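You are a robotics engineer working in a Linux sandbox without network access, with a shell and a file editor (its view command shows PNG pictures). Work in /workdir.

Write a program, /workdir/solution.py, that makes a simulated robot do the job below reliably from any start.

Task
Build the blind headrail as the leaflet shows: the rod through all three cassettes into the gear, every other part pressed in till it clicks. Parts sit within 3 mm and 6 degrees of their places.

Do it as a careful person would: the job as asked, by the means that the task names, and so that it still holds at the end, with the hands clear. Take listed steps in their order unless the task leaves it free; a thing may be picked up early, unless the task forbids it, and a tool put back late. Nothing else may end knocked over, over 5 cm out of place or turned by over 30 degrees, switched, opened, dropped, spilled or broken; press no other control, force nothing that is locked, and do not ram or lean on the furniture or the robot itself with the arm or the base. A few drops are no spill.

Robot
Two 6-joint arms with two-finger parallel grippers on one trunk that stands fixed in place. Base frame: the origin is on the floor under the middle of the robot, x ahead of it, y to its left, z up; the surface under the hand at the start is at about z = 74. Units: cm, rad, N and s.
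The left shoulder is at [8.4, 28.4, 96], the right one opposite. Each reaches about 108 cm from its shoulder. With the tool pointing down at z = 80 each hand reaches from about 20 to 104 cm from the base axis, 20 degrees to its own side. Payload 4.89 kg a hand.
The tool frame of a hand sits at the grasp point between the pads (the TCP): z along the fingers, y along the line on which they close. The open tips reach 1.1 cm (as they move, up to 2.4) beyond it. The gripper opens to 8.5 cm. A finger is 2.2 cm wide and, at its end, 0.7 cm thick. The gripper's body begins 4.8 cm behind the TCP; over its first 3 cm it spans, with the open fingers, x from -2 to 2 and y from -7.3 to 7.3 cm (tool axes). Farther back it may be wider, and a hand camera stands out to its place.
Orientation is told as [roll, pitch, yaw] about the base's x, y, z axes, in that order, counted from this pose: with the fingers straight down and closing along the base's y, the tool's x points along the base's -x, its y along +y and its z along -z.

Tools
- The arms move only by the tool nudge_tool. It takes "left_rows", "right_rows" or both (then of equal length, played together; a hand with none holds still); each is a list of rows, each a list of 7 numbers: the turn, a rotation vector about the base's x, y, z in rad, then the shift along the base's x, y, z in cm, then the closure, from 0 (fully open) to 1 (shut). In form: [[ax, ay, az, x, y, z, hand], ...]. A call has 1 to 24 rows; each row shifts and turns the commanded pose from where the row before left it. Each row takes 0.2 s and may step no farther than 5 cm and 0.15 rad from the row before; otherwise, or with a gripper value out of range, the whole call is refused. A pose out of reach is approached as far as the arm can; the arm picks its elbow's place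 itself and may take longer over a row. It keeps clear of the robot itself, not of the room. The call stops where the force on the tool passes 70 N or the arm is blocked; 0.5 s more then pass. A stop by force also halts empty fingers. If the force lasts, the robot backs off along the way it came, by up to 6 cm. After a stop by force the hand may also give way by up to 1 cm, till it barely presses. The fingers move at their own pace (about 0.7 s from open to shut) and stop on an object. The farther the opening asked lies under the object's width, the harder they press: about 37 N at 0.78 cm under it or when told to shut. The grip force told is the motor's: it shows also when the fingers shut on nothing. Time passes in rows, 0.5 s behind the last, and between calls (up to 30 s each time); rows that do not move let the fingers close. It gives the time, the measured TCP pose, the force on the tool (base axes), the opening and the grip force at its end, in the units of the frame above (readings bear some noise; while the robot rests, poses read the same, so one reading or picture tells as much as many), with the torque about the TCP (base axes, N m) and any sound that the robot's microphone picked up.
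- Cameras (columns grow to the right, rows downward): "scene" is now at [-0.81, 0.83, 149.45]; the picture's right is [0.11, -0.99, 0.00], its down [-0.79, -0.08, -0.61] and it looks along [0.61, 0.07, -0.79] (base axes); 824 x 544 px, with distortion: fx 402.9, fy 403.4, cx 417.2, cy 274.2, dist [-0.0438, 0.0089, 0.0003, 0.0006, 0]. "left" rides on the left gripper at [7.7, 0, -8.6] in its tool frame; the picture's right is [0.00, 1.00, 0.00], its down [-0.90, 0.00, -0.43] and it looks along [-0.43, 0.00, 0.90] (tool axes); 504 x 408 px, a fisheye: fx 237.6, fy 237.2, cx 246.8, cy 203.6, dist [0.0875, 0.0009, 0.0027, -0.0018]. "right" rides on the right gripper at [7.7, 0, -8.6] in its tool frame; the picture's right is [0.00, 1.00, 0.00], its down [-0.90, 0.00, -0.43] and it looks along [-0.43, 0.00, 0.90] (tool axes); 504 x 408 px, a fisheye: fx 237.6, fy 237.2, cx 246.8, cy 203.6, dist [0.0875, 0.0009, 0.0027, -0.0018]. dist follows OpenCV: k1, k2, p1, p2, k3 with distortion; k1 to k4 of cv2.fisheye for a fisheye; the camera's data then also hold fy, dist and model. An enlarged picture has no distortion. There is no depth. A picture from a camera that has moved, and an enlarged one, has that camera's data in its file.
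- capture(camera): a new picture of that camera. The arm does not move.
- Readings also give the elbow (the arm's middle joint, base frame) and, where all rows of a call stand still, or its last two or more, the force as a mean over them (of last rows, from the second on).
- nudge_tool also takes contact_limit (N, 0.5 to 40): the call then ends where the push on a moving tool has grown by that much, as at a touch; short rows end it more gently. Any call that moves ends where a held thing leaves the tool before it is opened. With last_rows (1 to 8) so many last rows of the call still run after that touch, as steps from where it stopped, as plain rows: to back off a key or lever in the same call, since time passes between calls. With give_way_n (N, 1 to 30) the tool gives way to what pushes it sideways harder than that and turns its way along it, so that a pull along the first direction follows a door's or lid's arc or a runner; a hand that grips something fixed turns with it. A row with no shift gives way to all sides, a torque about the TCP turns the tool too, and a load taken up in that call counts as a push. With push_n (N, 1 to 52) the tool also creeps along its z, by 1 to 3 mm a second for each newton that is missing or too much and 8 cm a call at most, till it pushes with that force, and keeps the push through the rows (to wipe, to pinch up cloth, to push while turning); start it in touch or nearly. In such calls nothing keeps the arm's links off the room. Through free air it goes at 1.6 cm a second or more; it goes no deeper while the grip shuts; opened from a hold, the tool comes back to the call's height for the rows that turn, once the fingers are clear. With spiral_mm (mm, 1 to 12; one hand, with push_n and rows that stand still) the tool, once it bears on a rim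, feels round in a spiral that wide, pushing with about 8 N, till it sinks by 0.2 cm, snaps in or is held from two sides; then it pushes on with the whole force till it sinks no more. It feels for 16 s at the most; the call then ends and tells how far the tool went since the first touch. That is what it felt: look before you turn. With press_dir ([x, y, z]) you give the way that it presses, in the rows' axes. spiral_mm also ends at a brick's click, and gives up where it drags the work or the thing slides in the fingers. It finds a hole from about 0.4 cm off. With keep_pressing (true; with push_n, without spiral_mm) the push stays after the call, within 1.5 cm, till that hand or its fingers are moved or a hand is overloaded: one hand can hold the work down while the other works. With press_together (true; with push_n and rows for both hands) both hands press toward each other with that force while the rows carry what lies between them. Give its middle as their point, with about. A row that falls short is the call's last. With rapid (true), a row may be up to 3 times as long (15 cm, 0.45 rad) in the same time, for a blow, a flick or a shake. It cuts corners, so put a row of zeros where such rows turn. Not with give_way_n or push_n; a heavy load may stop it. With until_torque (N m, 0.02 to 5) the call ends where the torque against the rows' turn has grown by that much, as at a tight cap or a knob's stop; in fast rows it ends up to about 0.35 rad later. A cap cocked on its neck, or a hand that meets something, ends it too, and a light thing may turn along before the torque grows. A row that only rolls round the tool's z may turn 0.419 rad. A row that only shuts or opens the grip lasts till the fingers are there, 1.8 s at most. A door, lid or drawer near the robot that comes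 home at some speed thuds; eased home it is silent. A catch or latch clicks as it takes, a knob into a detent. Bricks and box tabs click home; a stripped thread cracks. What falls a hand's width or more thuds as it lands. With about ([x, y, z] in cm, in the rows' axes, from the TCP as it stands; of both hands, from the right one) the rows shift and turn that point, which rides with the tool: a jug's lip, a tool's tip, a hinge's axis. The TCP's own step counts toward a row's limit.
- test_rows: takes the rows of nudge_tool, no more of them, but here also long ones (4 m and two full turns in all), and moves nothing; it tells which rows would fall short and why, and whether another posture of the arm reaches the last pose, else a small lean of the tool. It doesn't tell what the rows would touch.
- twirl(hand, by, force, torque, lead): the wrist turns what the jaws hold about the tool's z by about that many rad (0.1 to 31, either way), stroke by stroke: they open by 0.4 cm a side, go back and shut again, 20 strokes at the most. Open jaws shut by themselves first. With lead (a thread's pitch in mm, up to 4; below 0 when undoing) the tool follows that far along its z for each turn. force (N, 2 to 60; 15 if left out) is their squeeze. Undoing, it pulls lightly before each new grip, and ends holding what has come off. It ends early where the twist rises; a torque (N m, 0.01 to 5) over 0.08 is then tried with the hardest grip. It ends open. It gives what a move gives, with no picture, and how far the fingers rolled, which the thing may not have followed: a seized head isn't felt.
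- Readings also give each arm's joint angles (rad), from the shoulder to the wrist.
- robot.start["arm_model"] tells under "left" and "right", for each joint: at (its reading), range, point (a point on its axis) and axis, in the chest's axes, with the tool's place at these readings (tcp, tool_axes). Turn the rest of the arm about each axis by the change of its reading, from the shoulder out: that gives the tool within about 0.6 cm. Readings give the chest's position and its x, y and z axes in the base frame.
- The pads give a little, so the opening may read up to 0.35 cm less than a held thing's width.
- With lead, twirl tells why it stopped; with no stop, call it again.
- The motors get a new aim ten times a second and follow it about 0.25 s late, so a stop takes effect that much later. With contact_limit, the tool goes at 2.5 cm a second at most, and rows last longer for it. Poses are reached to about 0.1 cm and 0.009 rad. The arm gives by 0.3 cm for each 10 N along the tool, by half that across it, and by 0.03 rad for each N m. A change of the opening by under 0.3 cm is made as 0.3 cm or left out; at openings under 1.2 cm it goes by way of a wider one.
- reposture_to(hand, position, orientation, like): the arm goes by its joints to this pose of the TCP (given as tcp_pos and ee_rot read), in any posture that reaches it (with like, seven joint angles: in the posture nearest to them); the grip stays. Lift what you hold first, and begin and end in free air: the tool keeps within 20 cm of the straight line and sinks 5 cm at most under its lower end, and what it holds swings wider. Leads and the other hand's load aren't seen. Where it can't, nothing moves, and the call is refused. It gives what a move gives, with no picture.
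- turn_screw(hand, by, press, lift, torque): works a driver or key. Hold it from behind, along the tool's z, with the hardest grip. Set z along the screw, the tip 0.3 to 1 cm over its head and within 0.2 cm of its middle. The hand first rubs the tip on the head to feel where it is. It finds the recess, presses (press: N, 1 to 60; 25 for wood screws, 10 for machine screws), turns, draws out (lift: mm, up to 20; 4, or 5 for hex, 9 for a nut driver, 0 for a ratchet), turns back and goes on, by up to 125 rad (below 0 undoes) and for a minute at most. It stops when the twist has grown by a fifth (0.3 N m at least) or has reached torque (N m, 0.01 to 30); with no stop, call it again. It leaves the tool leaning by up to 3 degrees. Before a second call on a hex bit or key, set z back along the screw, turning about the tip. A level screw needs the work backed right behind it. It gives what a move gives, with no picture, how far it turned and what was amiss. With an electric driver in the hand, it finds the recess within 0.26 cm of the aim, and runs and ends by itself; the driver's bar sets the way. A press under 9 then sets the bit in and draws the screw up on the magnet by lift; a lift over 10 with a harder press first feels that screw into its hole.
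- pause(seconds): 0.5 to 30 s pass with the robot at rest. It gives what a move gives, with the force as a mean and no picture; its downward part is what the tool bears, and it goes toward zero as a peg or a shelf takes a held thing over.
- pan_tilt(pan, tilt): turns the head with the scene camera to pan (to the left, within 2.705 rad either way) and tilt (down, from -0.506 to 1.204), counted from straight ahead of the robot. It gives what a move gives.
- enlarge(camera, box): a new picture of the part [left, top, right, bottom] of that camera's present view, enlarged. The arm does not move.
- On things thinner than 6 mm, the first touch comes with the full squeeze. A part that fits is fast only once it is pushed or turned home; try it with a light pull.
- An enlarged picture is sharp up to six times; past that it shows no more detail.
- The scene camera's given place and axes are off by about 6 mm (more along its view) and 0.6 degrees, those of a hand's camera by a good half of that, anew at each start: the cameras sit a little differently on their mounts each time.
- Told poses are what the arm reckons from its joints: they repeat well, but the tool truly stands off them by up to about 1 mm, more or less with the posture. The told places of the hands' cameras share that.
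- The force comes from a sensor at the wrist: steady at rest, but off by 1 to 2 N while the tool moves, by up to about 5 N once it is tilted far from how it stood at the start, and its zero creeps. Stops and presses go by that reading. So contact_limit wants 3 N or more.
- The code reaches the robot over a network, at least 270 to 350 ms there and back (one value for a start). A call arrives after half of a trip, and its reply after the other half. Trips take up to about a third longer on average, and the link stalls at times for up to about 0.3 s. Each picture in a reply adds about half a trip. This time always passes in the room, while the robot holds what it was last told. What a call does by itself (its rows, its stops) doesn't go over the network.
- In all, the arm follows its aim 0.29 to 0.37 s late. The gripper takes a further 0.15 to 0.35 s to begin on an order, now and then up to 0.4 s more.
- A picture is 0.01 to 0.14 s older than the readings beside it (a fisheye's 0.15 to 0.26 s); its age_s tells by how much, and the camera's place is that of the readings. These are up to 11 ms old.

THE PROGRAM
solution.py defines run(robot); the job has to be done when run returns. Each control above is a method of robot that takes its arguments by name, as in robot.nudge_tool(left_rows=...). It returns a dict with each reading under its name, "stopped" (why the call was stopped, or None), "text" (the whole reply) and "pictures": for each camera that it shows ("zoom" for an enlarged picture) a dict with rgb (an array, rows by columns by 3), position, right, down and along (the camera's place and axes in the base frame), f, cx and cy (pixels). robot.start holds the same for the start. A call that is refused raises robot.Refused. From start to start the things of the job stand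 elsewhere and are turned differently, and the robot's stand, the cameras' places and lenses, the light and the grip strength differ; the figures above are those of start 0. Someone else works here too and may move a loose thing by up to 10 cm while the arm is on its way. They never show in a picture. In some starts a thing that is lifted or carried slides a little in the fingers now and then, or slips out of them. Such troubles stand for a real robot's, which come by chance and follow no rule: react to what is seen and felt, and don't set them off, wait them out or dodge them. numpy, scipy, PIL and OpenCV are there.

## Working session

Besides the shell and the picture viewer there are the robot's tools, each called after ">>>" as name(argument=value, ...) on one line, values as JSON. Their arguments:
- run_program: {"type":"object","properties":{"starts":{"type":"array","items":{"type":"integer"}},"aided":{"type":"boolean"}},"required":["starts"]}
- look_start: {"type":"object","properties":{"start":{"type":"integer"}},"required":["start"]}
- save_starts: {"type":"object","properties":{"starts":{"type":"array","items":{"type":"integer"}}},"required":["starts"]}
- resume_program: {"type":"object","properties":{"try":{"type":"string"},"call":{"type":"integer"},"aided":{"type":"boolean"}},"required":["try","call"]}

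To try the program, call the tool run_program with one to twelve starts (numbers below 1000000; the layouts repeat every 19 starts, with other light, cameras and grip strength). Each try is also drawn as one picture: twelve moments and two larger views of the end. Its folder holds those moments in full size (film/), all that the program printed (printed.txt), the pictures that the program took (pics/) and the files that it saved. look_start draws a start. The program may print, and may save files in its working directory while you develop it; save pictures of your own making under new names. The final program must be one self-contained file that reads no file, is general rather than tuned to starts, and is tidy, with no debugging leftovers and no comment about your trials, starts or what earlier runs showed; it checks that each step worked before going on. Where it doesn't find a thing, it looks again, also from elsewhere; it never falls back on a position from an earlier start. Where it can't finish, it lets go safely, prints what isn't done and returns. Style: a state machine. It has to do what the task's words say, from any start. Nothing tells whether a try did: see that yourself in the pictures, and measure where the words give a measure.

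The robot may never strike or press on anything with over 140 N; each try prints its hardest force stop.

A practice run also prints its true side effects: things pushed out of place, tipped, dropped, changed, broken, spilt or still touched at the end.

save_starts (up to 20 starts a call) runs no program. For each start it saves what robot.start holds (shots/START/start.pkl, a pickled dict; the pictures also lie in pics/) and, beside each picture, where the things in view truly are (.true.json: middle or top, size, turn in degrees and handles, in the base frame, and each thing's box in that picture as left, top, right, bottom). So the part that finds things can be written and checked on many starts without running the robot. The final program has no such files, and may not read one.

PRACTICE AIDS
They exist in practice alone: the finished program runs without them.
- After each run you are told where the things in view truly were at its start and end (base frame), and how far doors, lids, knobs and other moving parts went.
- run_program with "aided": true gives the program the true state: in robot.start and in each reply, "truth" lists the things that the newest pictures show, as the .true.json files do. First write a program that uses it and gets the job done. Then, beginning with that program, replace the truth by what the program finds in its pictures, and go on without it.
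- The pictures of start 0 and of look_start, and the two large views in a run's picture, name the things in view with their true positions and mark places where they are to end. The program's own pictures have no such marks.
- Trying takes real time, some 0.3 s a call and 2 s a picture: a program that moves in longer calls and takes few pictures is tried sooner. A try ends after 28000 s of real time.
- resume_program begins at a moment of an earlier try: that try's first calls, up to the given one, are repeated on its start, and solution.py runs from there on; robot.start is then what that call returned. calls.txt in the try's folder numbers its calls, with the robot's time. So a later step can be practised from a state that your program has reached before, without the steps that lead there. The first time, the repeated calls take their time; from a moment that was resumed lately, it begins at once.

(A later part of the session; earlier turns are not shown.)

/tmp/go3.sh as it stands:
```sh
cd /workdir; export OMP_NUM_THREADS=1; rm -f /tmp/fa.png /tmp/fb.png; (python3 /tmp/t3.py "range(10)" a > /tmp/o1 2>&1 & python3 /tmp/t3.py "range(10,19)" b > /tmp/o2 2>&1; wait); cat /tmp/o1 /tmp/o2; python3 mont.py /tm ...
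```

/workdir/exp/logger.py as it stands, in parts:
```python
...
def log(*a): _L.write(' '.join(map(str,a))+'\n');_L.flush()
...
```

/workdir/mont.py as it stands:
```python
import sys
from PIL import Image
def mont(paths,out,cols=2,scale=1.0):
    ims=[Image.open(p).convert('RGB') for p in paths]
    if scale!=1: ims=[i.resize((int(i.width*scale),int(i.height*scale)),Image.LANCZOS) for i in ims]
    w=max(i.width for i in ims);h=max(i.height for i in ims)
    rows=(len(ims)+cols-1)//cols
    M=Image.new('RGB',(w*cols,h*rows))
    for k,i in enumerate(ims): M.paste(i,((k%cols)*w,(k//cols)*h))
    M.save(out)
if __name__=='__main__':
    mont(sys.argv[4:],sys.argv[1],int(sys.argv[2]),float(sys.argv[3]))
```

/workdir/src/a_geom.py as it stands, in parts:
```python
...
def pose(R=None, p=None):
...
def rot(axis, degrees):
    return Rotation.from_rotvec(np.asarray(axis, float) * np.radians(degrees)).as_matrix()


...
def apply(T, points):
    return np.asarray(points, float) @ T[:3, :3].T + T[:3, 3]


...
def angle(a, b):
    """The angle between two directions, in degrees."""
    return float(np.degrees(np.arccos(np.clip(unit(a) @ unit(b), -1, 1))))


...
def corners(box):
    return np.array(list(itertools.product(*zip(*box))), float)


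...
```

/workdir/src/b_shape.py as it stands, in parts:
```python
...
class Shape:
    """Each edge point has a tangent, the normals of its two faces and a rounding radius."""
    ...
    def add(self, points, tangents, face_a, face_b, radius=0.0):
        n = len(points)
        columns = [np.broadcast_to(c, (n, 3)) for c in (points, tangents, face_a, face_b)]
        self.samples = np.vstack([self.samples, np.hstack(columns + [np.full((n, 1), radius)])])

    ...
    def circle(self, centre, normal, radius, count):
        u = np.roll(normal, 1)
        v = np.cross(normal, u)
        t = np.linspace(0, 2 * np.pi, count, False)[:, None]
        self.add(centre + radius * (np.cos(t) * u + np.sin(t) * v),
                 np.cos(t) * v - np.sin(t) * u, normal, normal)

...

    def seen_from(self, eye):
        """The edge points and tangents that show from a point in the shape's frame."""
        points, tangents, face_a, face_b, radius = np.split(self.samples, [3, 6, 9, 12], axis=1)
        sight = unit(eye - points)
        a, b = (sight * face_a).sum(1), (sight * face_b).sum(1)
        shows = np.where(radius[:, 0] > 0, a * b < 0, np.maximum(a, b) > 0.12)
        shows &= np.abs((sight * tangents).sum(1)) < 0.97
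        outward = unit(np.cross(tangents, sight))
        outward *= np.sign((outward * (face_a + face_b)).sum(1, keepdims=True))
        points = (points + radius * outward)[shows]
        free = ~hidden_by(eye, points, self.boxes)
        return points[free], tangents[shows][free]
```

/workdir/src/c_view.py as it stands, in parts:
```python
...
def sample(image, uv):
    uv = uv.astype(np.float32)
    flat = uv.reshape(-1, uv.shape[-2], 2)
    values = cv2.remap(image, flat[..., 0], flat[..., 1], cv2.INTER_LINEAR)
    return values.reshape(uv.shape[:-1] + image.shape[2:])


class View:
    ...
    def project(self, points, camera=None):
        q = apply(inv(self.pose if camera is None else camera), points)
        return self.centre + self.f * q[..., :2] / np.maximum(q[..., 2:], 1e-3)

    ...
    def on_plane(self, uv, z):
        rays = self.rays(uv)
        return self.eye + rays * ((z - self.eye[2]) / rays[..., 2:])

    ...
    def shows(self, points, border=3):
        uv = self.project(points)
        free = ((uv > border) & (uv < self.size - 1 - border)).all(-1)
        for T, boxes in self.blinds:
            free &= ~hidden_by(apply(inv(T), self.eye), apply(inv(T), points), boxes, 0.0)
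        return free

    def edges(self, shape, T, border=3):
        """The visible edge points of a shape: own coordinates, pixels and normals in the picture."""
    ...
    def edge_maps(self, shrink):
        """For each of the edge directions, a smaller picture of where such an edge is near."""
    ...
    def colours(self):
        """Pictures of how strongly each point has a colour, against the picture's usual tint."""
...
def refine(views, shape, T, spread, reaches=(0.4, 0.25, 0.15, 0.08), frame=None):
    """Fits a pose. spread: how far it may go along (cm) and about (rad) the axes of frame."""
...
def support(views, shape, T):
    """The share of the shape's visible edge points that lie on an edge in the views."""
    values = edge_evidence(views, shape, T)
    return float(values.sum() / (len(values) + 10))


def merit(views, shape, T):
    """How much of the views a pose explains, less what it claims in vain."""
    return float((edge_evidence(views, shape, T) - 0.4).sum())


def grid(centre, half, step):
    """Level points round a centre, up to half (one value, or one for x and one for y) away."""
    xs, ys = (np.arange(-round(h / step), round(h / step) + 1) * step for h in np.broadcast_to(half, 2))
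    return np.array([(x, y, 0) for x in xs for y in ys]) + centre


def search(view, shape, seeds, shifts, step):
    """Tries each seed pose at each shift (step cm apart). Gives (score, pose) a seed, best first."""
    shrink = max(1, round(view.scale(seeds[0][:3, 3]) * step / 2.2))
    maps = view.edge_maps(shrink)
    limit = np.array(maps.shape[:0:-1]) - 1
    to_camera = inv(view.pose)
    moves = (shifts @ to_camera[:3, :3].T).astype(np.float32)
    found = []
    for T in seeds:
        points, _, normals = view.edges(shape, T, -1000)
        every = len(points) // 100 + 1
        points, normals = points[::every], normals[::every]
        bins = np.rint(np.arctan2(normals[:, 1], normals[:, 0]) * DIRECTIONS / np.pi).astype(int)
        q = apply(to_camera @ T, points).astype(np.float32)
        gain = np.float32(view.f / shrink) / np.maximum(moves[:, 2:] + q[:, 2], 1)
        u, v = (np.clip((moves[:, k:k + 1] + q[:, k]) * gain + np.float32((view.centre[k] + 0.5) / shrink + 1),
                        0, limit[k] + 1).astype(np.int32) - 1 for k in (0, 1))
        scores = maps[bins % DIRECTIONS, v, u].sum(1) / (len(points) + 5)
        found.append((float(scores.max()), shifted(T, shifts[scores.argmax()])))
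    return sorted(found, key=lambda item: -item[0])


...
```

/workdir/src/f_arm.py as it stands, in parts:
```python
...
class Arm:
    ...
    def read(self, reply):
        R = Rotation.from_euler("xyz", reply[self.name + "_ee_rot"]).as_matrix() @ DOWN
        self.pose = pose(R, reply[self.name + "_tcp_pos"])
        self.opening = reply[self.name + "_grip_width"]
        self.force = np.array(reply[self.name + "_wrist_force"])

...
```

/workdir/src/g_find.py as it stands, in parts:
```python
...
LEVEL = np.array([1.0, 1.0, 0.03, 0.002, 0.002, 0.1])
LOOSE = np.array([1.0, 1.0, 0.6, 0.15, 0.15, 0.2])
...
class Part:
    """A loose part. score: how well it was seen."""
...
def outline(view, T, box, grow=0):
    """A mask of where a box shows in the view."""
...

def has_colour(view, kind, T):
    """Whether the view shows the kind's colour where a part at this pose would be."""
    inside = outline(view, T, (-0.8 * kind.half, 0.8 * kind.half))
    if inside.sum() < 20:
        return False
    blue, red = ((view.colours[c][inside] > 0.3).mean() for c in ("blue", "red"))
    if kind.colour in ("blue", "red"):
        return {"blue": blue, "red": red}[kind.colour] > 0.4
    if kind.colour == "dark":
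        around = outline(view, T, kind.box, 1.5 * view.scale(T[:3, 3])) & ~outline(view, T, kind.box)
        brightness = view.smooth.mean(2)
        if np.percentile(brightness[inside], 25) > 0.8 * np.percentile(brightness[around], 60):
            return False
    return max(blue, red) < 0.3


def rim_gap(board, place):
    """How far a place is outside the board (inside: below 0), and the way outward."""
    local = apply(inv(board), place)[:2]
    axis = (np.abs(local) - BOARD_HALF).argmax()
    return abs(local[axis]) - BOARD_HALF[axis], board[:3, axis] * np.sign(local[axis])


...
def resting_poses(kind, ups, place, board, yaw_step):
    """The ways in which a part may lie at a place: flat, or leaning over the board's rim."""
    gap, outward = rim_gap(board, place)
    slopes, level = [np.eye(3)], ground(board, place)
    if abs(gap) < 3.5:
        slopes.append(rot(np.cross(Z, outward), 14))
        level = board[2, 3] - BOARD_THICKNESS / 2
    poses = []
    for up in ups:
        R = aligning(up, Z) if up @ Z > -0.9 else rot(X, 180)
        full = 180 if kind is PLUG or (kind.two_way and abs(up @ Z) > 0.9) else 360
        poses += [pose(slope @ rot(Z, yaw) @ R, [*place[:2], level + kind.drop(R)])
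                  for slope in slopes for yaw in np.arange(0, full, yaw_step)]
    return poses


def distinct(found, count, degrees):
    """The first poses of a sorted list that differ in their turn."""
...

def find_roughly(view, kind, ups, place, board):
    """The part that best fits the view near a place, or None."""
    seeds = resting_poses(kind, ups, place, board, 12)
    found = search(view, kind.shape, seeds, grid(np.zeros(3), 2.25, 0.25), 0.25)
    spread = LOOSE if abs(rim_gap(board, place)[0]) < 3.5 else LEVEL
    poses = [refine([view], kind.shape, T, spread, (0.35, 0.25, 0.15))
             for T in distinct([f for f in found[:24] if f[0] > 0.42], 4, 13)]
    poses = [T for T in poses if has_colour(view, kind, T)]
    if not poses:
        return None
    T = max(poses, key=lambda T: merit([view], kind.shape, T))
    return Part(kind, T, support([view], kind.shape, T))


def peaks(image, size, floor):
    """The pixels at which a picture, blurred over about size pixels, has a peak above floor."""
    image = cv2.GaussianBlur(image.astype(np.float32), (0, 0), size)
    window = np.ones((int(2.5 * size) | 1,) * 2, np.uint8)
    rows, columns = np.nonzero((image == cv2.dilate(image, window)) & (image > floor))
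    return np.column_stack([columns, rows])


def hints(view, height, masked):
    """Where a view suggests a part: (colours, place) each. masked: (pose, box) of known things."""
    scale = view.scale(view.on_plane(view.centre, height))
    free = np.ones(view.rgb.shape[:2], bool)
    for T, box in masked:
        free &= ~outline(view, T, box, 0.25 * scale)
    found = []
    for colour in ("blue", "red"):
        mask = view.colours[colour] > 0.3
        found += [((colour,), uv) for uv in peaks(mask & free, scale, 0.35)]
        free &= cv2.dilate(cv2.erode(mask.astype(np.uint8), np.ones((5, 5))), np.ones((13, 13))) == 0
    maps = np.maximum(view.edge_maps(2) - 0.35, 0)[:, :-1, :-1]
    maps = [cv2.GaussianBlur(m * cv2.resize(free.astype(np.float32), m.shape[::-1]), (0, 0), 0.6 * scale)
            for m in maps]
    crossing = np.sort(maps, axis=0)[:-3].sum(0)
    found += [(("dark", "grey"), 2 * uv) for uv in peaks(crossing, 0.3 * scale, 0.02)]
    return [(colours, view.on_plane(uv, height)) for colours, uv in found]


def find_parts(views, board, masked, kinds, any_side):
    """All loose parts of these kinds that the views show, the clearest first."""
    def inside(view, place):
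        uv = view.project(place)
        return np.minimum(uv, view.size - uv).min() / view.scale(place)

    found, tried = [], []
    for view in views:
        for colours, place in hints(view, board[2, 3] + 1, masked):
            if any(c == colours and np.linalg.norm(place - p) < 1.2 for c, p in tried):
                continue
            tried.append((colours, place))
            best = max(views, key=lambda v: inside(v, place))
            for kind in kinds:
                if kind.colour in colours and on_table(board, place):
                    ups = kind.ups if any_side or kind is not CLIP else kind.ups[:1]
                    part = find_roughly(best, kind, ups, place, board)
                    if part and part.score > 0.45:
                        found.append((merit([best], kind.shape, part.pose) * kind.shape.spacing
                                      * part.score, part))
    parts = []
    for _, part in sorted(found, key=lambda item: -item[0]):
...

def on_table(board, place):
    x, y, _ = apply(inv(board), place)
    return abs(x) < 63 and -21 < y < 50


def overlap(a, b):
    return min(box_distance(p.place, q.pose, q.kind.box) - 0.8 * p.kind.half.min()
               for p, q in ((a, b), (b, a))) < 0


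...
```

View /tmp/a.png

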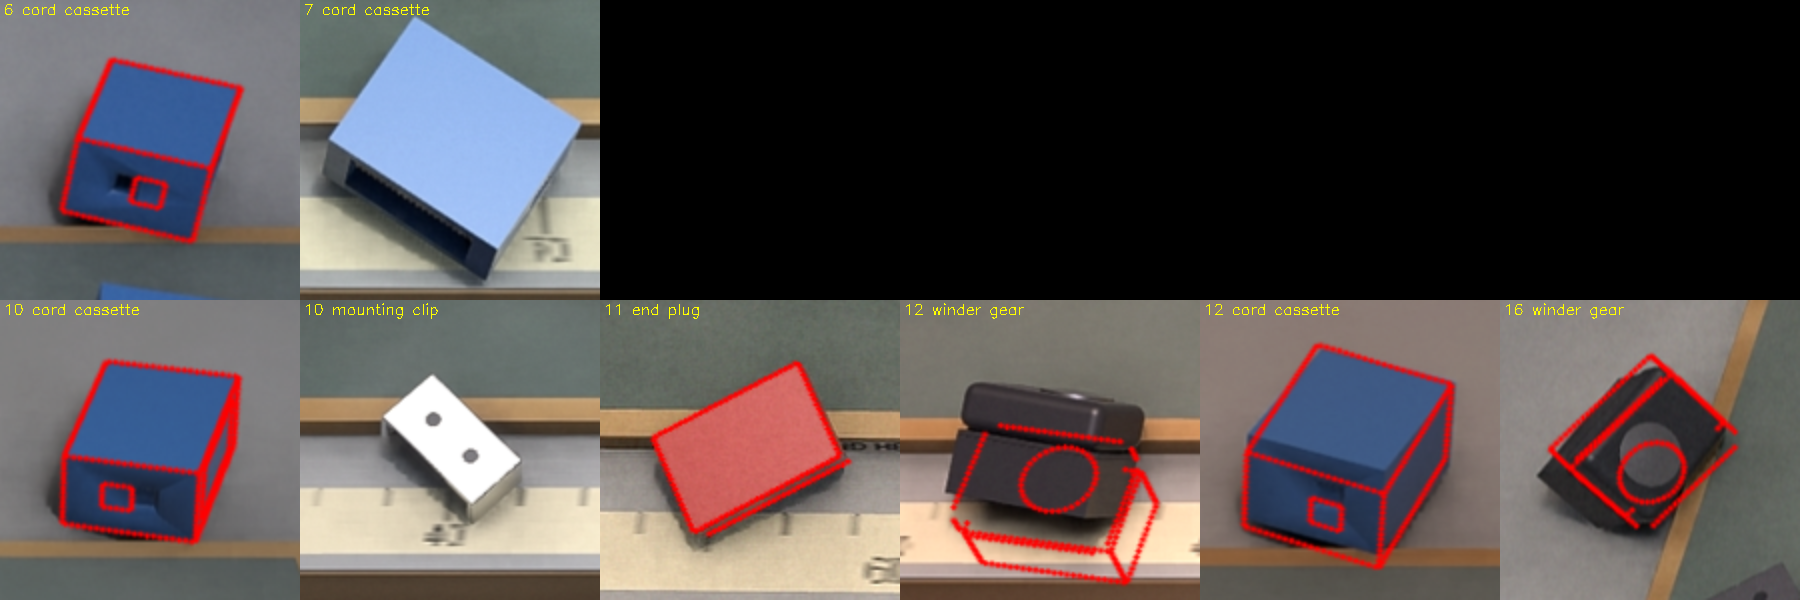

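```bash
cd /workdir && python3 - <<'E'
p='/workdir/src/g_find.py';s=open(p).read()
a=s.index('def has_colour');b=s.index('def rim_gap')
s=s[:a]+'''def shows_dots(view, T):
    """Whether both dark dots show on a clip at this pose, or else its top is turned away."""
    if angle(view.eye - T[:3, 3], T[:3, 2]) > 72:
        return True
    ring = np.array([rot(Z, a) @ (0.5 * X) for a in range(0, 360, 45)])
    spots = np.array([np.vstack([np.zeros(3), ring]) + (0, y, 0.8) for y in (-0.82, 0.82)])
    brightness = sample(view.smooth, view.project(apply(T, spots))).mean(2)
    return (brightness[:, 0] < 0.92 * np.percentile(brightness[:, 1:], 20, axis=1)).all()


def looks_like(view, kind, T):
    """Whether the view has the kind's colours where a part at this pose would be."""
    inside = outline(view, T, (-0.8 * kind.half, 0.8 * kind.half))
    if inside.sum() < 20:
        return False
    if kind.colour in ("blue", "red"):
        return (view.colours[kind.colour][inside] > 0.2).mean() > 0.45
    if max((view.colours[c][inside] > 0.45).mean() for c in ("blue", "red")) > 0.3:
        return False
    if kind.colour == "grey":
        return shows_dots(view, T)
    around = outline(view, T, kind.box, 1.5 * view.scale(T[:3, 3])) & ~outline(view, T, kind.box)
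    brightness = view.smooth.mean(2)
    return np.percentile(brightness[inside], 35) < 0.8 * np.percentile(brightness[around], 60)


'''+s[b:]
s=s.replace("slopes.append(rot(np.cross(Z, outward), 14))","slopes += [rot(np.cross(Z, outward), lean) for lean in (12, 23)]")
a=s.index('def find_roughly');b=s.index('def peaks')
s=s[:a]+'''def flips(kind, T):
    """The poses with nearly the same outline as T."""
    axes = {GEAR: (X,), CASSETTE: (X,), PLUG: (), CLIP: ()}[kind]
    return [T] + [T @ pose(rot(axis, 180)) for axis in axes]


def find_near(view, kind, ups, place, board, reach=2.25, spread=None):
    """The poses of a part that best fit the view near a place, the best first."""
    seeds = resting_poses(kind, ups, place, board, 12)
    found = search(view, kind.shape, seeds, grid(np.zeros(3), reach, 0.25), 0.25)
    if spread is None:
        spread = LOOSE if abs(rim_gap(board, place)[0]) < 3.5 else LEVEL
    poses = [refine([view], kind.shape, T, spread, (0.35, 0.25, 0.15, 0.1))
             for T in distinct([f for f in found[:40] if f[0] > 0.42], 6, 11)]
    poses = [flip for T in poses if looks_like(view, kind, T) for flip in flips(kind, T)]
    return sorted(poses, key=lambda T: -merit([view], kind.shape, T))


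'''+s[b:]
a=s.index('def hints');b=s.index('def on_table')
s=s[:a]+'''def hints(view, height, masked):
    """Where a view suggests a part: (colour, place) each. masked: (pose, box) of known things."""
    scale = view.scale(view.on_plane(view.centre, height))
    free = np.ones(view.rgb.shape[:2], bool)
    for T, box in masked:
        free &= ~outline(view, T, box, 0.25 * scale)
    found = []
    for colour in ("blue", "red"):
        mask = view.colours[colour] > 0.25
        found += [(colour, uv) for uv in peaks(mask & free, scale, 0.35)]
        mask = cv2.erode((view.colours[colour] > 0.45).astype(np.uint8), np.ones((5, 5)))
        free &= cv2.dilate(mask, np.ones((13, 13))) == 0
    brightness = np.log(view.smooth.mean(2) + 8)
    filled = cv2.morphologyEx(brightness, cv2.MORPH_CLOSE, np.ones((int(7.5 * scale),) * 2))
    found += [("dark", uv) for uv in peaks(np.minimum(filled - brightness, 0.6) * free, 1.2 * scale, 0.2)]
    maps = np.maximum(view.edge_maps(2) - 0.35, 0)[:, :-1, :-1]
    maps = [cv2.GaussianBlur(m * cv2.resize(free.astype(np.float32), m.shape[::-1]), (0, 0), 0.6 * scale)
            for m in maps]
    crossing = np.sort(maps, axis=0)[:-3].sum(0)
    found += [("grey", 2 * uv) for uv in peaks(crossing, 0.3 * scale, 0.02)]
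    return [(colour, view.on_plane(uv, height)) for colour, uv in found]


def find_parts(views, board, masked, kinds, any_side):
    """All loose parts of these kinds that the views show, the clearest first."""
    def inside(view, place):
        uv = view.project(place)
        return np.minimum(uv, view.size - uv).min() / view.scale(place)

    found, tried = [], []
    for view in views:
        for (colour, place), kind in itertools.product(hints(view, board[2, 3] + 1, masked), kinds):
            if (colour != kind.colour or not on_table(board, place)
                    or any(k is kind and np.linalg.norm(place - p) < 1.0 for k, p in tried)):
                continue
            tried.append((kind, place))
            best = max(views, key=lambda v: inside(v, place))
            ups = kind.ups if any_side or kind is not CLIP else kind.ups[:1]
            found += [Part(kind, T, support([best], kind.shape, T))
                      for T in find_near(best, kind, ups, place, board)[:1]]
    parts = []
    for part in sorted(found, key=lambda p: -p.score):
        if part.score > 0.5 and not any(overlap(part, other) for other in parts):
            parts.append(part)
    return parts


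'''+s[b:]
open(p,'w').write(s)
E
bash /tmp/go3.sh
```

```text
0 rod [0.215 0.076 0.003] -90.01 8.2s ge 0.87 d0.4 t0|ca 0.77 d0.0 t0|ca 0.85 d0.2 t0|ca 0.84 d0.2 t0|pl 0.86 d0.5 t0|cl 0.87 d0.2 t0|cl 0.76 d1.0 t3| FALSE 1 [('ge', 0.6)]
1 rod [-0.021 -0.001  0.013] -90.02 8.4s ge 0.81 d0.2 t0|ca 0.80 d0.0 t0|ca 0.91 d0.0 t0|ca 0.72 d0.0 t0|pl 0.88 d0.0 t0|cl 0.81 d0.0 t0|cl 0.74 d0.8 t8| FALSE 1 [('ge', 0.56)]
2 rod [-0.002  0.003  0.008] -90.0 7.4s ge 0.85 d0.0 t0|ca 0.91 d0.0 t0|ca 0.77 d0.1 t0|ca 0.89 d0.0 t0|pl 0.90 d0.7 t0|cl 0.81 d0.0 t0|cl 0.88 d0.0 t0| FALSE 1 [('ge', 0.56)]
3 rod [-0.013 -0.01   0.007] -90.0 7.3s ge 0.84 d0.1 t0|ca 0.85 d0.2 t0|ca 0.77 d0.0 t0|ca 0.77 d0.0 t0|pl 0.89 d0.8 t0|cl 0.83 d0.0 t0|cl 0.80 d0.0 t0| FALSE 3 [('ge', 0.6), ('ge', 0.58), ('ge', 0.55)]
4 rod [-0.015 -0.011  0.014] -90.0 7.8s ge 0.81 d0.1 t0|ca 0.83 d0.0 t0|ca 0.90 d0.0 t0|ca 0.89 d0.1 t0|pl 0.93 d0.0 t0|cl 0.81 d0.0 t0|cl 0.88 d0.0 t0| FALSE 1 [('ge', 0.54)]
5 rod [-0.018  0.005  0.012] -90.01 8.8s ge 0.77 d0.5 t0|ca 0.89 d0.0 t0|ca 0.88 d0.0 t0|ca 0.83 d0.2 t0|pl 0.79 d0.3 t0|cl 0.78 d0.0 t0|cl 0.90 d0.9 t0| FALSE 3 [('ge', 0.61), ('ge', 0.54), ('ge', 0.53)]
6 rod [-0.014  0.003  0.011] -90.01 7.5s ge 0.84 d0.1 t0|ca 0.86 d0.1 t0|ca 0.70 d0.0 t0|ca 0.85 d0.1 t8|pl 0.90 d0.1 t0|cl 0.83 d0.1 t0|cl 0.89 d0.1 t-5| FALSE 2 [('ge', 0.59), ('ge', 0.51)]
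7 rod [-0.011 -0.001  0.011] -90.0 7.2s ge 0.83 d0.7 t0|ca 0.90 d0.2 t0|ca 0.89 d0.1 t0|ca 0.89 d0.0 t0|pl 0.87 d0.0 t0|cl 0.71 d0.4 t1|cl 0.86 d0.0 t0| FALSE 2 [('ge', 0.61), ('ge', 0.56)]
8 rod [-0.007  0.006  0.009] -90.0 8.1s ge 0.82 d0.6 t0|ca 0.83 d0.1 t0|ca 0.82 d0.0 t0|ca 0.86 d0.0 t0|pl 0.88 d0.0 t0|cl 0.83 d0.6 t3|cl 0.84 d0.1 t0| FALSE 1 [('ge', 0.58)]
9 rod [-0.018  0.009  0.008] -90.01 9.5s ge 0.87 d0.1 t0|ca 0.82 d0.1 t0|ca 0.85 d0.1 t0|ca 0.86 d0.0 t0|pl 0.78 d0.4 t0|cl 0.76 d0.3 t0|cl 0.76 d0.0 t0| FALSE 2 [('ge', 0.59), ('ge', 0.56)]
10 rod [-0.004  0.002  0.005] -89.99 7.1s ge 0.77 d0.0 t0|ca 0.78 d0.0 t0|ca 0.80 d0.0 t-28|ca 0.90 d0.0 t0|pl 0.89 d0.1 t0|cl 0.88 d0.1 t0|MISS mounting clip  FALSE 2 [('ge', 0.59), ('ge', 0.56)]
11 rod [-0.019  0.016  0.007] -90.05 7.5s ge 0.72 d0.2 t1|ca 0.79 d0.0 t0|ca 0.85 d0.1 t0|ca 0.85 d0.4 t0|pl 0.71 d0.3 t-2|cl 0.75 d0.1 t0|cl 0.89 d0.2 t1| FALSE 2 [('ge', 0.62), ('ge', 0.5)]
12 rod [-0.015 -0.006  0.007] -89.98 9.3s ge 0.77 d0.3 t1|ca 0.82 d0.0 t0|ca 0.76 d0.1 t0|ca 0.81 d0.2 t0|pl 0.75 d0.2 t0|cl 0.76 d0.1 t1|cl 0.87 d0.1 t0| FALSE 1 [('ge', 0.56)]
13 rod [-0.028  0.014  0.014] -90.01 10.3s ge 0.69 d0.1 t0|ca 0.81 d0.0 t0|ca 0.83 d0.1 t0|ca 0.90 d0.1 t0|pl 0.90 d0.0 t0|cl 0.77 d0.0 t0|cl 0.73 d0.0 t2| FALSE 2 [('ge', 0.6), ('ge', 0.54)]
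14 rod [-0.007 -0.01   0.012] -90.0 6.8s ge 0.88 d0.0 t0|ca 0.86 d0.0 t0|ca 0.88 d0.0 t0|ca 0.87 d0.0 t0|pl 0.89 d0.2 t1|cl 0.76 d0.1 t0|cl 0.83 d0.6 t3| FALSE 2 [('ge', 0.6), ('ge', 0.58)]
15 rod [-0.01  -0.003  0.007] -90.0 7.8s ge 0.76 d0.0 t0|ca 0.78 d0.1 t0|ca 0.81 d0.0 t0|ca 0.82 d0.0 t0|pl 0.93 d0.0 t0|cl 0.79 d0.1 t1|cl 0.74 d0.2 t2| FALSE 1 [('ge', 0.53)]
16 rod [ 0.271 -0.372 -0.001] -89.78 10.7s ge 0.66 d0.5 t0|ca 0.87 d0.1 t0|ca 0.85 d0.6 t1|ca 0.81 d0.7 t1|pl 0.89 d0.2 t0|cl 0.81 d0.6 t4|cl 0.81 d0.2 t0| FALSE 2 [('ge', 0.61), ('ge', 0.57)]
17 rod [ 0.322 -0.074 -0.001] -89.83 9.0s ge 0.86 d0.1 t0|ca 0.91 d0.0 t0|ca 0.92 d0.5 t1|ca 0.81 d0.6 t0|pl 0.88 d0.0 t0|cl 0.79 d0.3 t2|cl 0.85 d0.2 t0| FALSE 4 [('ge', 0.65), ('ge', 0.63), ('ge', 0.57)]
18 rod [ 0.003 -0.011  0.014] -89.99 10.9s ge 0.81 d0.2 t0|ca 0.85 d0.1 t0|ca 0.77 d0.2 t0|ca 0.91 d0.0 t0|pl 0.90 d0.6 t0|cl 0.81 d0.0 t0|cl 0.90 d0.0 t0| FALSE 3 [('ge', 0.59), ('ge', 0.56), ('ge', 0.54)]
```

View /tmp/a.png

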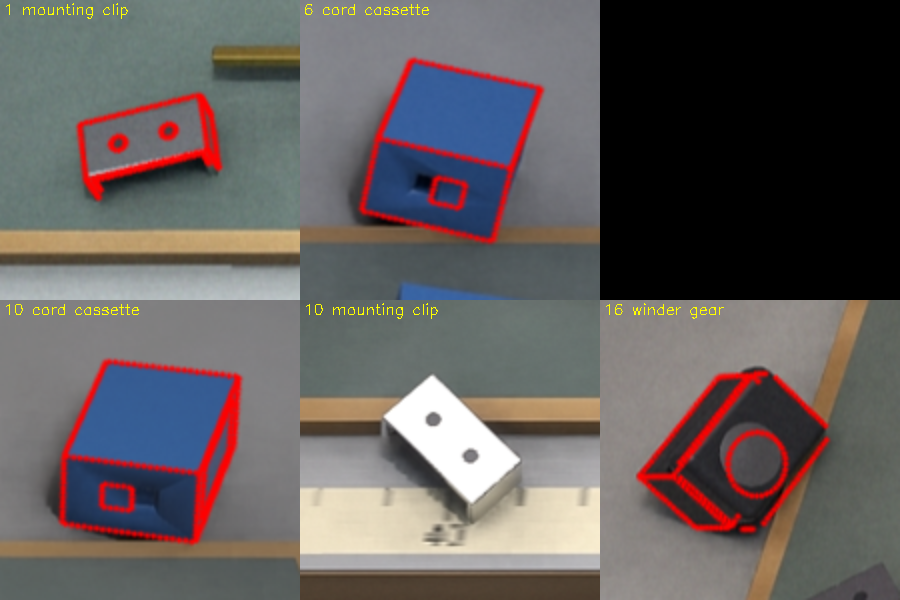

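```bash
cd /workdir && python3 - <<'E'
p='/workdir/src/g_find.py';s=open(p).read()
a=s.index('def peaks');b=s.index('def hints')
s=s[:a]+'''def peaks(image, blur, apart, floor):
    """Pixels, some way apart, that cover all places where the blurred picture is above floor."""
    image = cv2.GaussianBlur(image.astype(np.float32), (0, 0), blur)
    found = []
    while image.max() > floor:
        found.append(np.array(cv2.minMaxLoc(image)[3]))
        cv2.circle(image, tuple(map(int, found[-1])), int(apart), 0, -1)
    return found


'''+s[b:]
s=s.replace("peaks(mask & free, scale, 0.35)","peaks(mask & free, scale, 3 * scale, 0.5)")
s=s.replace('''    found += [("dark", uv) for uv in peaks(np.minimum(filled - brightness, 0.6) * free, 1.2 * scale, 0.2)]''','''    dark = np.minimum(filled - brightness, 0.6) * free
    found += [("dark", uv) for uv in peaks(dark, 1.2 * scale, 4 * scale, 0.2)]''')
s=s.replace("peaks(crossing, 0.3 * scale, 0.02)","peaks(crossing, 0.2 * scale, 1.3 * scale, 0.035)")
s=s.replace('''def peaks(''','''def label_evidence(views, T):
    """Above 0 if the views show lettering on top of a gear at this pose, below 0 if it is bare."""
    xs, ys = np.meshgrid(np.linspace(-1.25, -0.85, 5), np.linspace(-1.15, 1.15, 60), indexing="ij")
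    points = apply(T, np.dstack([xs, ys, np.full_like(xs, 2.29)]))
    total = 0.0
    for view in views:
        if angle(view.eye - points[2, 30], T[:3, 2]) < 68 and view.shows(points[2]).all():
            rows = sample(view.smooth, view.project(points)).mean(2)
            ripple = np.std(rows - cv2.blur(rows, (15, 1))) / (rows.mean() + 10)
            total += np.clip(400 * (ripple - 0.07), -25, 25)
    return total


def chamfer_evidence(views, T):
    """Above 0 if the plug's lower end at this pose is the one that shows cut corners."""
    _, y, z = PLUG.half
    cut = [(x, side * (y - c), end * (z - PLUG_CHAMFER + c)) for x in (-0.9, 0.9)
           for side in (-1, 1) for end in (-1, 1) for c in (0, PLUG_CHAMFER)]
    redness = {-1: [], 1: []}
    for view, end in itertools.product(views, redness):
        hull = cv2.convexHull(view.project(apply(T, cut)).astype(np.float32))
        edge = apply(T, [(x, side * (y - 0.03), end * (z - 0.03))
                         for x in np.linspace(-0.87, 0.87, 12) for side in (-1, 1)])
        red = view.colours["red"]
        full = np.median(red[outline(view, T, PLUG.box)])
        for uv in view.project(edge[view.shows(edge)]):
            if cv2.pointPolygonTest(hull, tuple(map(float, uv)), True) < -0.035 * view.scale(T[:3, 3]):
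                redness[end].append(np.clip(sample(red, uv[None])[0] / full, 0, 1))
    if min(map(len, redness.values())) < 3:
        return 0.0
    return 100 * float(np.mean(redness[1]) - np.mean(redness[-1]))


def way_up(views, kind, T):
    """The pose or its upside-down double, whichever the views show, and how sure that is."""
    if kind is CLIP:
        return T, np.inf
    flipped = T @ pose(rot(X, 180))
    if kind is PLUG:
        lead = chamfer_evidence(views, T)
    else:
        lead = merit(views, kind.shape, T) - merit(views, kind.shape, flipped)
    if kind is GEAR:
        lead += label_evidence(views, T) - label_evidence(views, flipped)
    return (T if lead >= 0 else flipped), abs(lead)


def peaks(''')
a=s.index('def flips');b=s.index('def find_near')
s=s[:a]+s[b:]
s=s.replace('''    poses = [flip for T in poses if looks_like(view, kind, T) for flip in flips(kind, T)]
''','''    poses = [T for T in poses if looks_like(view, kind, T)]
    if kind in (GEAR, CASSETTE):
        poses += [T @ pose(rot(X, 180)) for T in poses]
''')
open(p,'w').write(s)

p='/workdir/src/c_view.py';s=open(p).read()
s=s.replace('''    found = []
    for T in seeds:
        points, _, normals = view.edges(shape, T, -1000)''','''    beyond = np.abs(shifts).max() * view.scale(seeds[0][:3, 3])
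    found = []
    for T in seeds:
        points, _, normals = view.edges(shape, T, -beyond)''')
s=s.replace('''    shrink = max(1, round(view.scale(seeds[0][:3, 3]) * step / 2.2))
''','''    scale = view.scale(view.on_plane(view.size / 2, seeds[0][2, 3]))
    shrink = int(np.clip(round(scale * step / 2.2), 1, 8))
''').replace("np.abs(shifts).max() * view.scale(seeds[0][:3, 3])","np.abs(shifts).max() * scale")
open(p,'w').write(s)

p='/workdir/src/b_shape.py';s=open(p).read()
s=s.replace('''    def seen_from''','''    def joined(self, other, offset):
        """This shape with another one fixed to it."""
        shape = Shape(self.spacing)
        shape.samples = np.vstack([self.samples, other.samples + np.pad(offset, (0, 10))])
        shape.boxes = self.boxes + [np.add(box, offset) for box in other.boxes]
        return shape

    def seen_from''')
open(p,'w').write(s)
E
bash /tmp/go3.sh | cut -c1-230
```

```text
0 rod [0.215 0.077 0.003] -90.01 19.5s ge 0.87 d0.4 t0|ca 0.82 d0.0 t0|ca 0.85 d0.2 t0|ca 0.84 d0.2 t0|pl 0.86 d0.5 t0|cl 0.87 d0.2 t0|cl 0.76 d1.0 t3| FALSE 1 [('ge', 0.6)]
1 rod [-0.021 -0.001  0.013] -90.02 18.9s ge 0.81 d0.2 t0|ca 0.80 d0.0 t0|ca 0.91 d0.0 t0|ca 0.72 d0.0 t0|pl 0.88 d0.0 t0|cl 0.81 d0.0 t0|cl 0.74 d0.8 t8| FALSE 3 [('ge', 0.64), ('ge', 0.56), ('ge', 0.53)]
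2 rod [-0.002  0.003  0.008] -90.0 17.2s ge 0.87 d0.1 t0|ca 0.91 d0.2 t0|ca 0.77 d0.1 t0|ca 0.89 d0.0 t0|pl 0.90 d0.7 t0|cl 0.81 d0.0 t0|cl 0.88 d0.0 t0| FALSE 2 [('ge', 0.56), ('ge', 0.54)]
3 rod [-0.013 -0.01   0.007] -90.0 20.7s ge 0.84 d0.1 t0|ca 0.85 d0.2 t0|ca 0.77 d0.0 t0|ca 0.77 d0.0 t0|pl 0.89 d0.8 t0|cl 0.83 d0.0 t0|cl 0.80 d0.0 t0| FALSE 5 [('ge', 0.6), ('ge', 0.55), ('ge', 0.55)]
4 rod [-0.015 -0.011  0.014] -90.0 15.0s ge 0.81 d0.1 t0|ca 0.83 d0.0 t0|ca 0.90 d0.0 t0|ca 0.89 d0.1 t0|pl 0.93 d0.0 t0|cl 0.82 d0.3 t1|cl 0.88 d0.0 t0| FALSE 2 [('ge', 0.65), ('ge', 0.54)]
5 rod [-0.018  0.005  0.012] -90.01 22.8s ge 0.77 d0.5 t0|ca 0.89 d0.0 t0|ca 0.88 d0.0 t0|ca 0.83 d0.2 t0|pl 0.79 d0.3 t0|cl 0.80 d0.0 t0|cl 0.90 d0.9 t0| FALSE 7 [('ge', 0.66), ('ge', 0.61), ('ge', 0.57)]
6 rod [-0.014  0.003  0.011] -90.01 21.5s ge 0.84 d0.1 t0|ca 0.86 d0.1 t0|ca 0.70 d0.0 t0|ca 0.85 d0.1 t8|pl 0.90 d0.1 t0|cl 0.83 d0.1 t0|cl 0.89 d0.1 t-5| FALSE 6 [('ge', 0.64), ('ge', 0.61), ('ge', 0.59)]
7 rod [-0.011 -0.001  0.011] -90.0 16.1s ge 0.83 d0.7 t0|ca 0.90 d0.2 t0|ca 0.89 d0.1 t0|ca 0.89 d0.0 t0|pl 0.87 d0.0 t0|cl 0.83 d0.4 t3|cl 0.86 d0.0 t0| FALSE 3 [('ge', 0.61), ('ge', 0.56), ('ge', 0.53)]
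8 rod [-0.007  0.006  0.009] -90.0 17.9s ge 0.82 d0.6 t0|ca 0.83 d0.1 t0|ca 0.82 d0.0 t0|ca 0.86 d0.0 t0|pl 0.88 d0.0 t0|cl 0.83 d0.6 t3|cl 0.87 d0.0 t0| FALSE 3 [('ge', 0.63), ('ge', 0.58), ('ge', 0.56)]
9 rod [-0.018  0.009  0.008] -90.01 14.9s ge 0.87 d0.1 t0|ca 0.82 d0.1 t0|ca 0.85 d0.1 t0|ca 0.86 d0.0 t0|pl 0.78 d0.4 t0|cl 0.78 d0.5 t5|cl 0.76 d0.0 t0| FALSE 3 [('ge', 0.59), ('ge', 0.56), ('ge', 0.54)]
10 rod [-0.004  0.002  0.005] -89.99 19.3s ge 0.77 d0.0 t0|ca 0.78 d0.0 t0|ca 0.80 d0.0 t-28|ca 0.90 d0.0 t0|pl 0.89 d0.1 t0|cl 0.88 d0.1 t0|cl 0.85 d0.2 t-5| FALSE 4 [('ge', 0.59), ('ge', 0.56), ('ge', 0.55)]
11 rod [-0.019  0.016  0.007] -90.05 17.3s ge 0.72 d0.2 t1|ca 0.79 d0.0 t0|ca 0.88 d0.2 t0|ca 0.85 d0.4 t0|pl 0.71 d0.3 t-2|cl 0.77 d0.0 t0|cl 0.89 d0.2 t1| FALSE 2 [('ge', 0.62), ('ge', 0.5)]
12 rod [-0.015 -0.006  0.007] -89.98 18.2s ge 0.77 d0.3 t-1|ca 0.82 d0.0 t0|ca 0.76 d0.1 t0|ca 0.81 d0.2 t0|pl 0.75 d0.2 t0|cl 0.76 d0.1 t1|cl 0.87 d0.1 t0| FALSE 2 [('ge', 0.67), ('ge', 0.56)]
13 rod [-0.028  0.013  0.015] -90.01 21.4s ge 0.69 d0.1 t0|ca 0.82 d0.0 t0|ca 0.83 d0.1 t0|ca 0.90 d0.1 t0|pl 0.90 d0.0 t0|cl 0.78 d0.0 t0|cl 0.78 d0.1 t2| FALSE 2 [('ge', 0.59), ('ge', 0.54)]
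14 rod [-0.007 -0.009  0.012] -90.0 18.6s ge 0.88 d0.0 t0|ca 0.86 d0.0 t0|ca 0.88 d0.0 t0|ca 0.87 d0.0 t0|pl 0.89 d0.2 t1|cl 0.77 d0.1 t0|cl 0.85 d0.0 t0| FALSE 5 [('ge', 0.6), ('ge', 0.58), ('ge', 0.55)]
15 rod [-0.01  -0.003  0.007] -90.0 14.6s ge 0.76 d0.3 t0|ca 0.78 d0.1 t0|ca 0.81 d0.0 t0|ca 0.82 d0.0 t0|pl 0.93 d0.0 t0|cl 0.82 d0.3 t0|cl 0.75 d0.1 t-2| FALSE 3 [('ge', 0.66), ('ge', 0.63), ('ge', 0.53)]
16 rod [ 0.302 -0.372 -0.001] -89.81 23.4s ge 0.67 d0.4 t0|ca 0.87 d0.1 t0|ca 0.85 d0.5 t1|ca 0.81 d0.3 t0|pl 0.89 d0.2 t0|cl 0.82 d0.6 t4|cl 0.81 d0.2 t0| FALSE 3 [('ge', 0.61), ('ge', 0.56), ('ge', 0.52)]
17 rod [ 0.319 -0.08  -0.001] -89.83 20.8s ge 0.86 d0.1 t0|ca 0.91 d0.0 t0|ca 0.92 d0.5 t1|ca 0.81 d0.6 t0|pl 0.88 d0.0 t0|cl 0.79 d0.3 t2|cl 0.87 d0.2 t0| FALSE 3 [('ge', 0.66), ('ge', 0.56), ('ge', 0.54)]
18 rod [ 0.003 -0.011  0.014] -89.99 19.3s ge 0.81 d0.2 t0|ca 0.85 d0.1 t0|ca 0.77 d0.2 t0|ca 0.91 d0.0 t0|pl 0.90 d0.6 t0|cl 0.81 d0.0 t0|cl 0.90 d0.8 t2| FALSE 4 [('ge', 0.6), ('ge', 0.59), ('ge', 0.56)]
```

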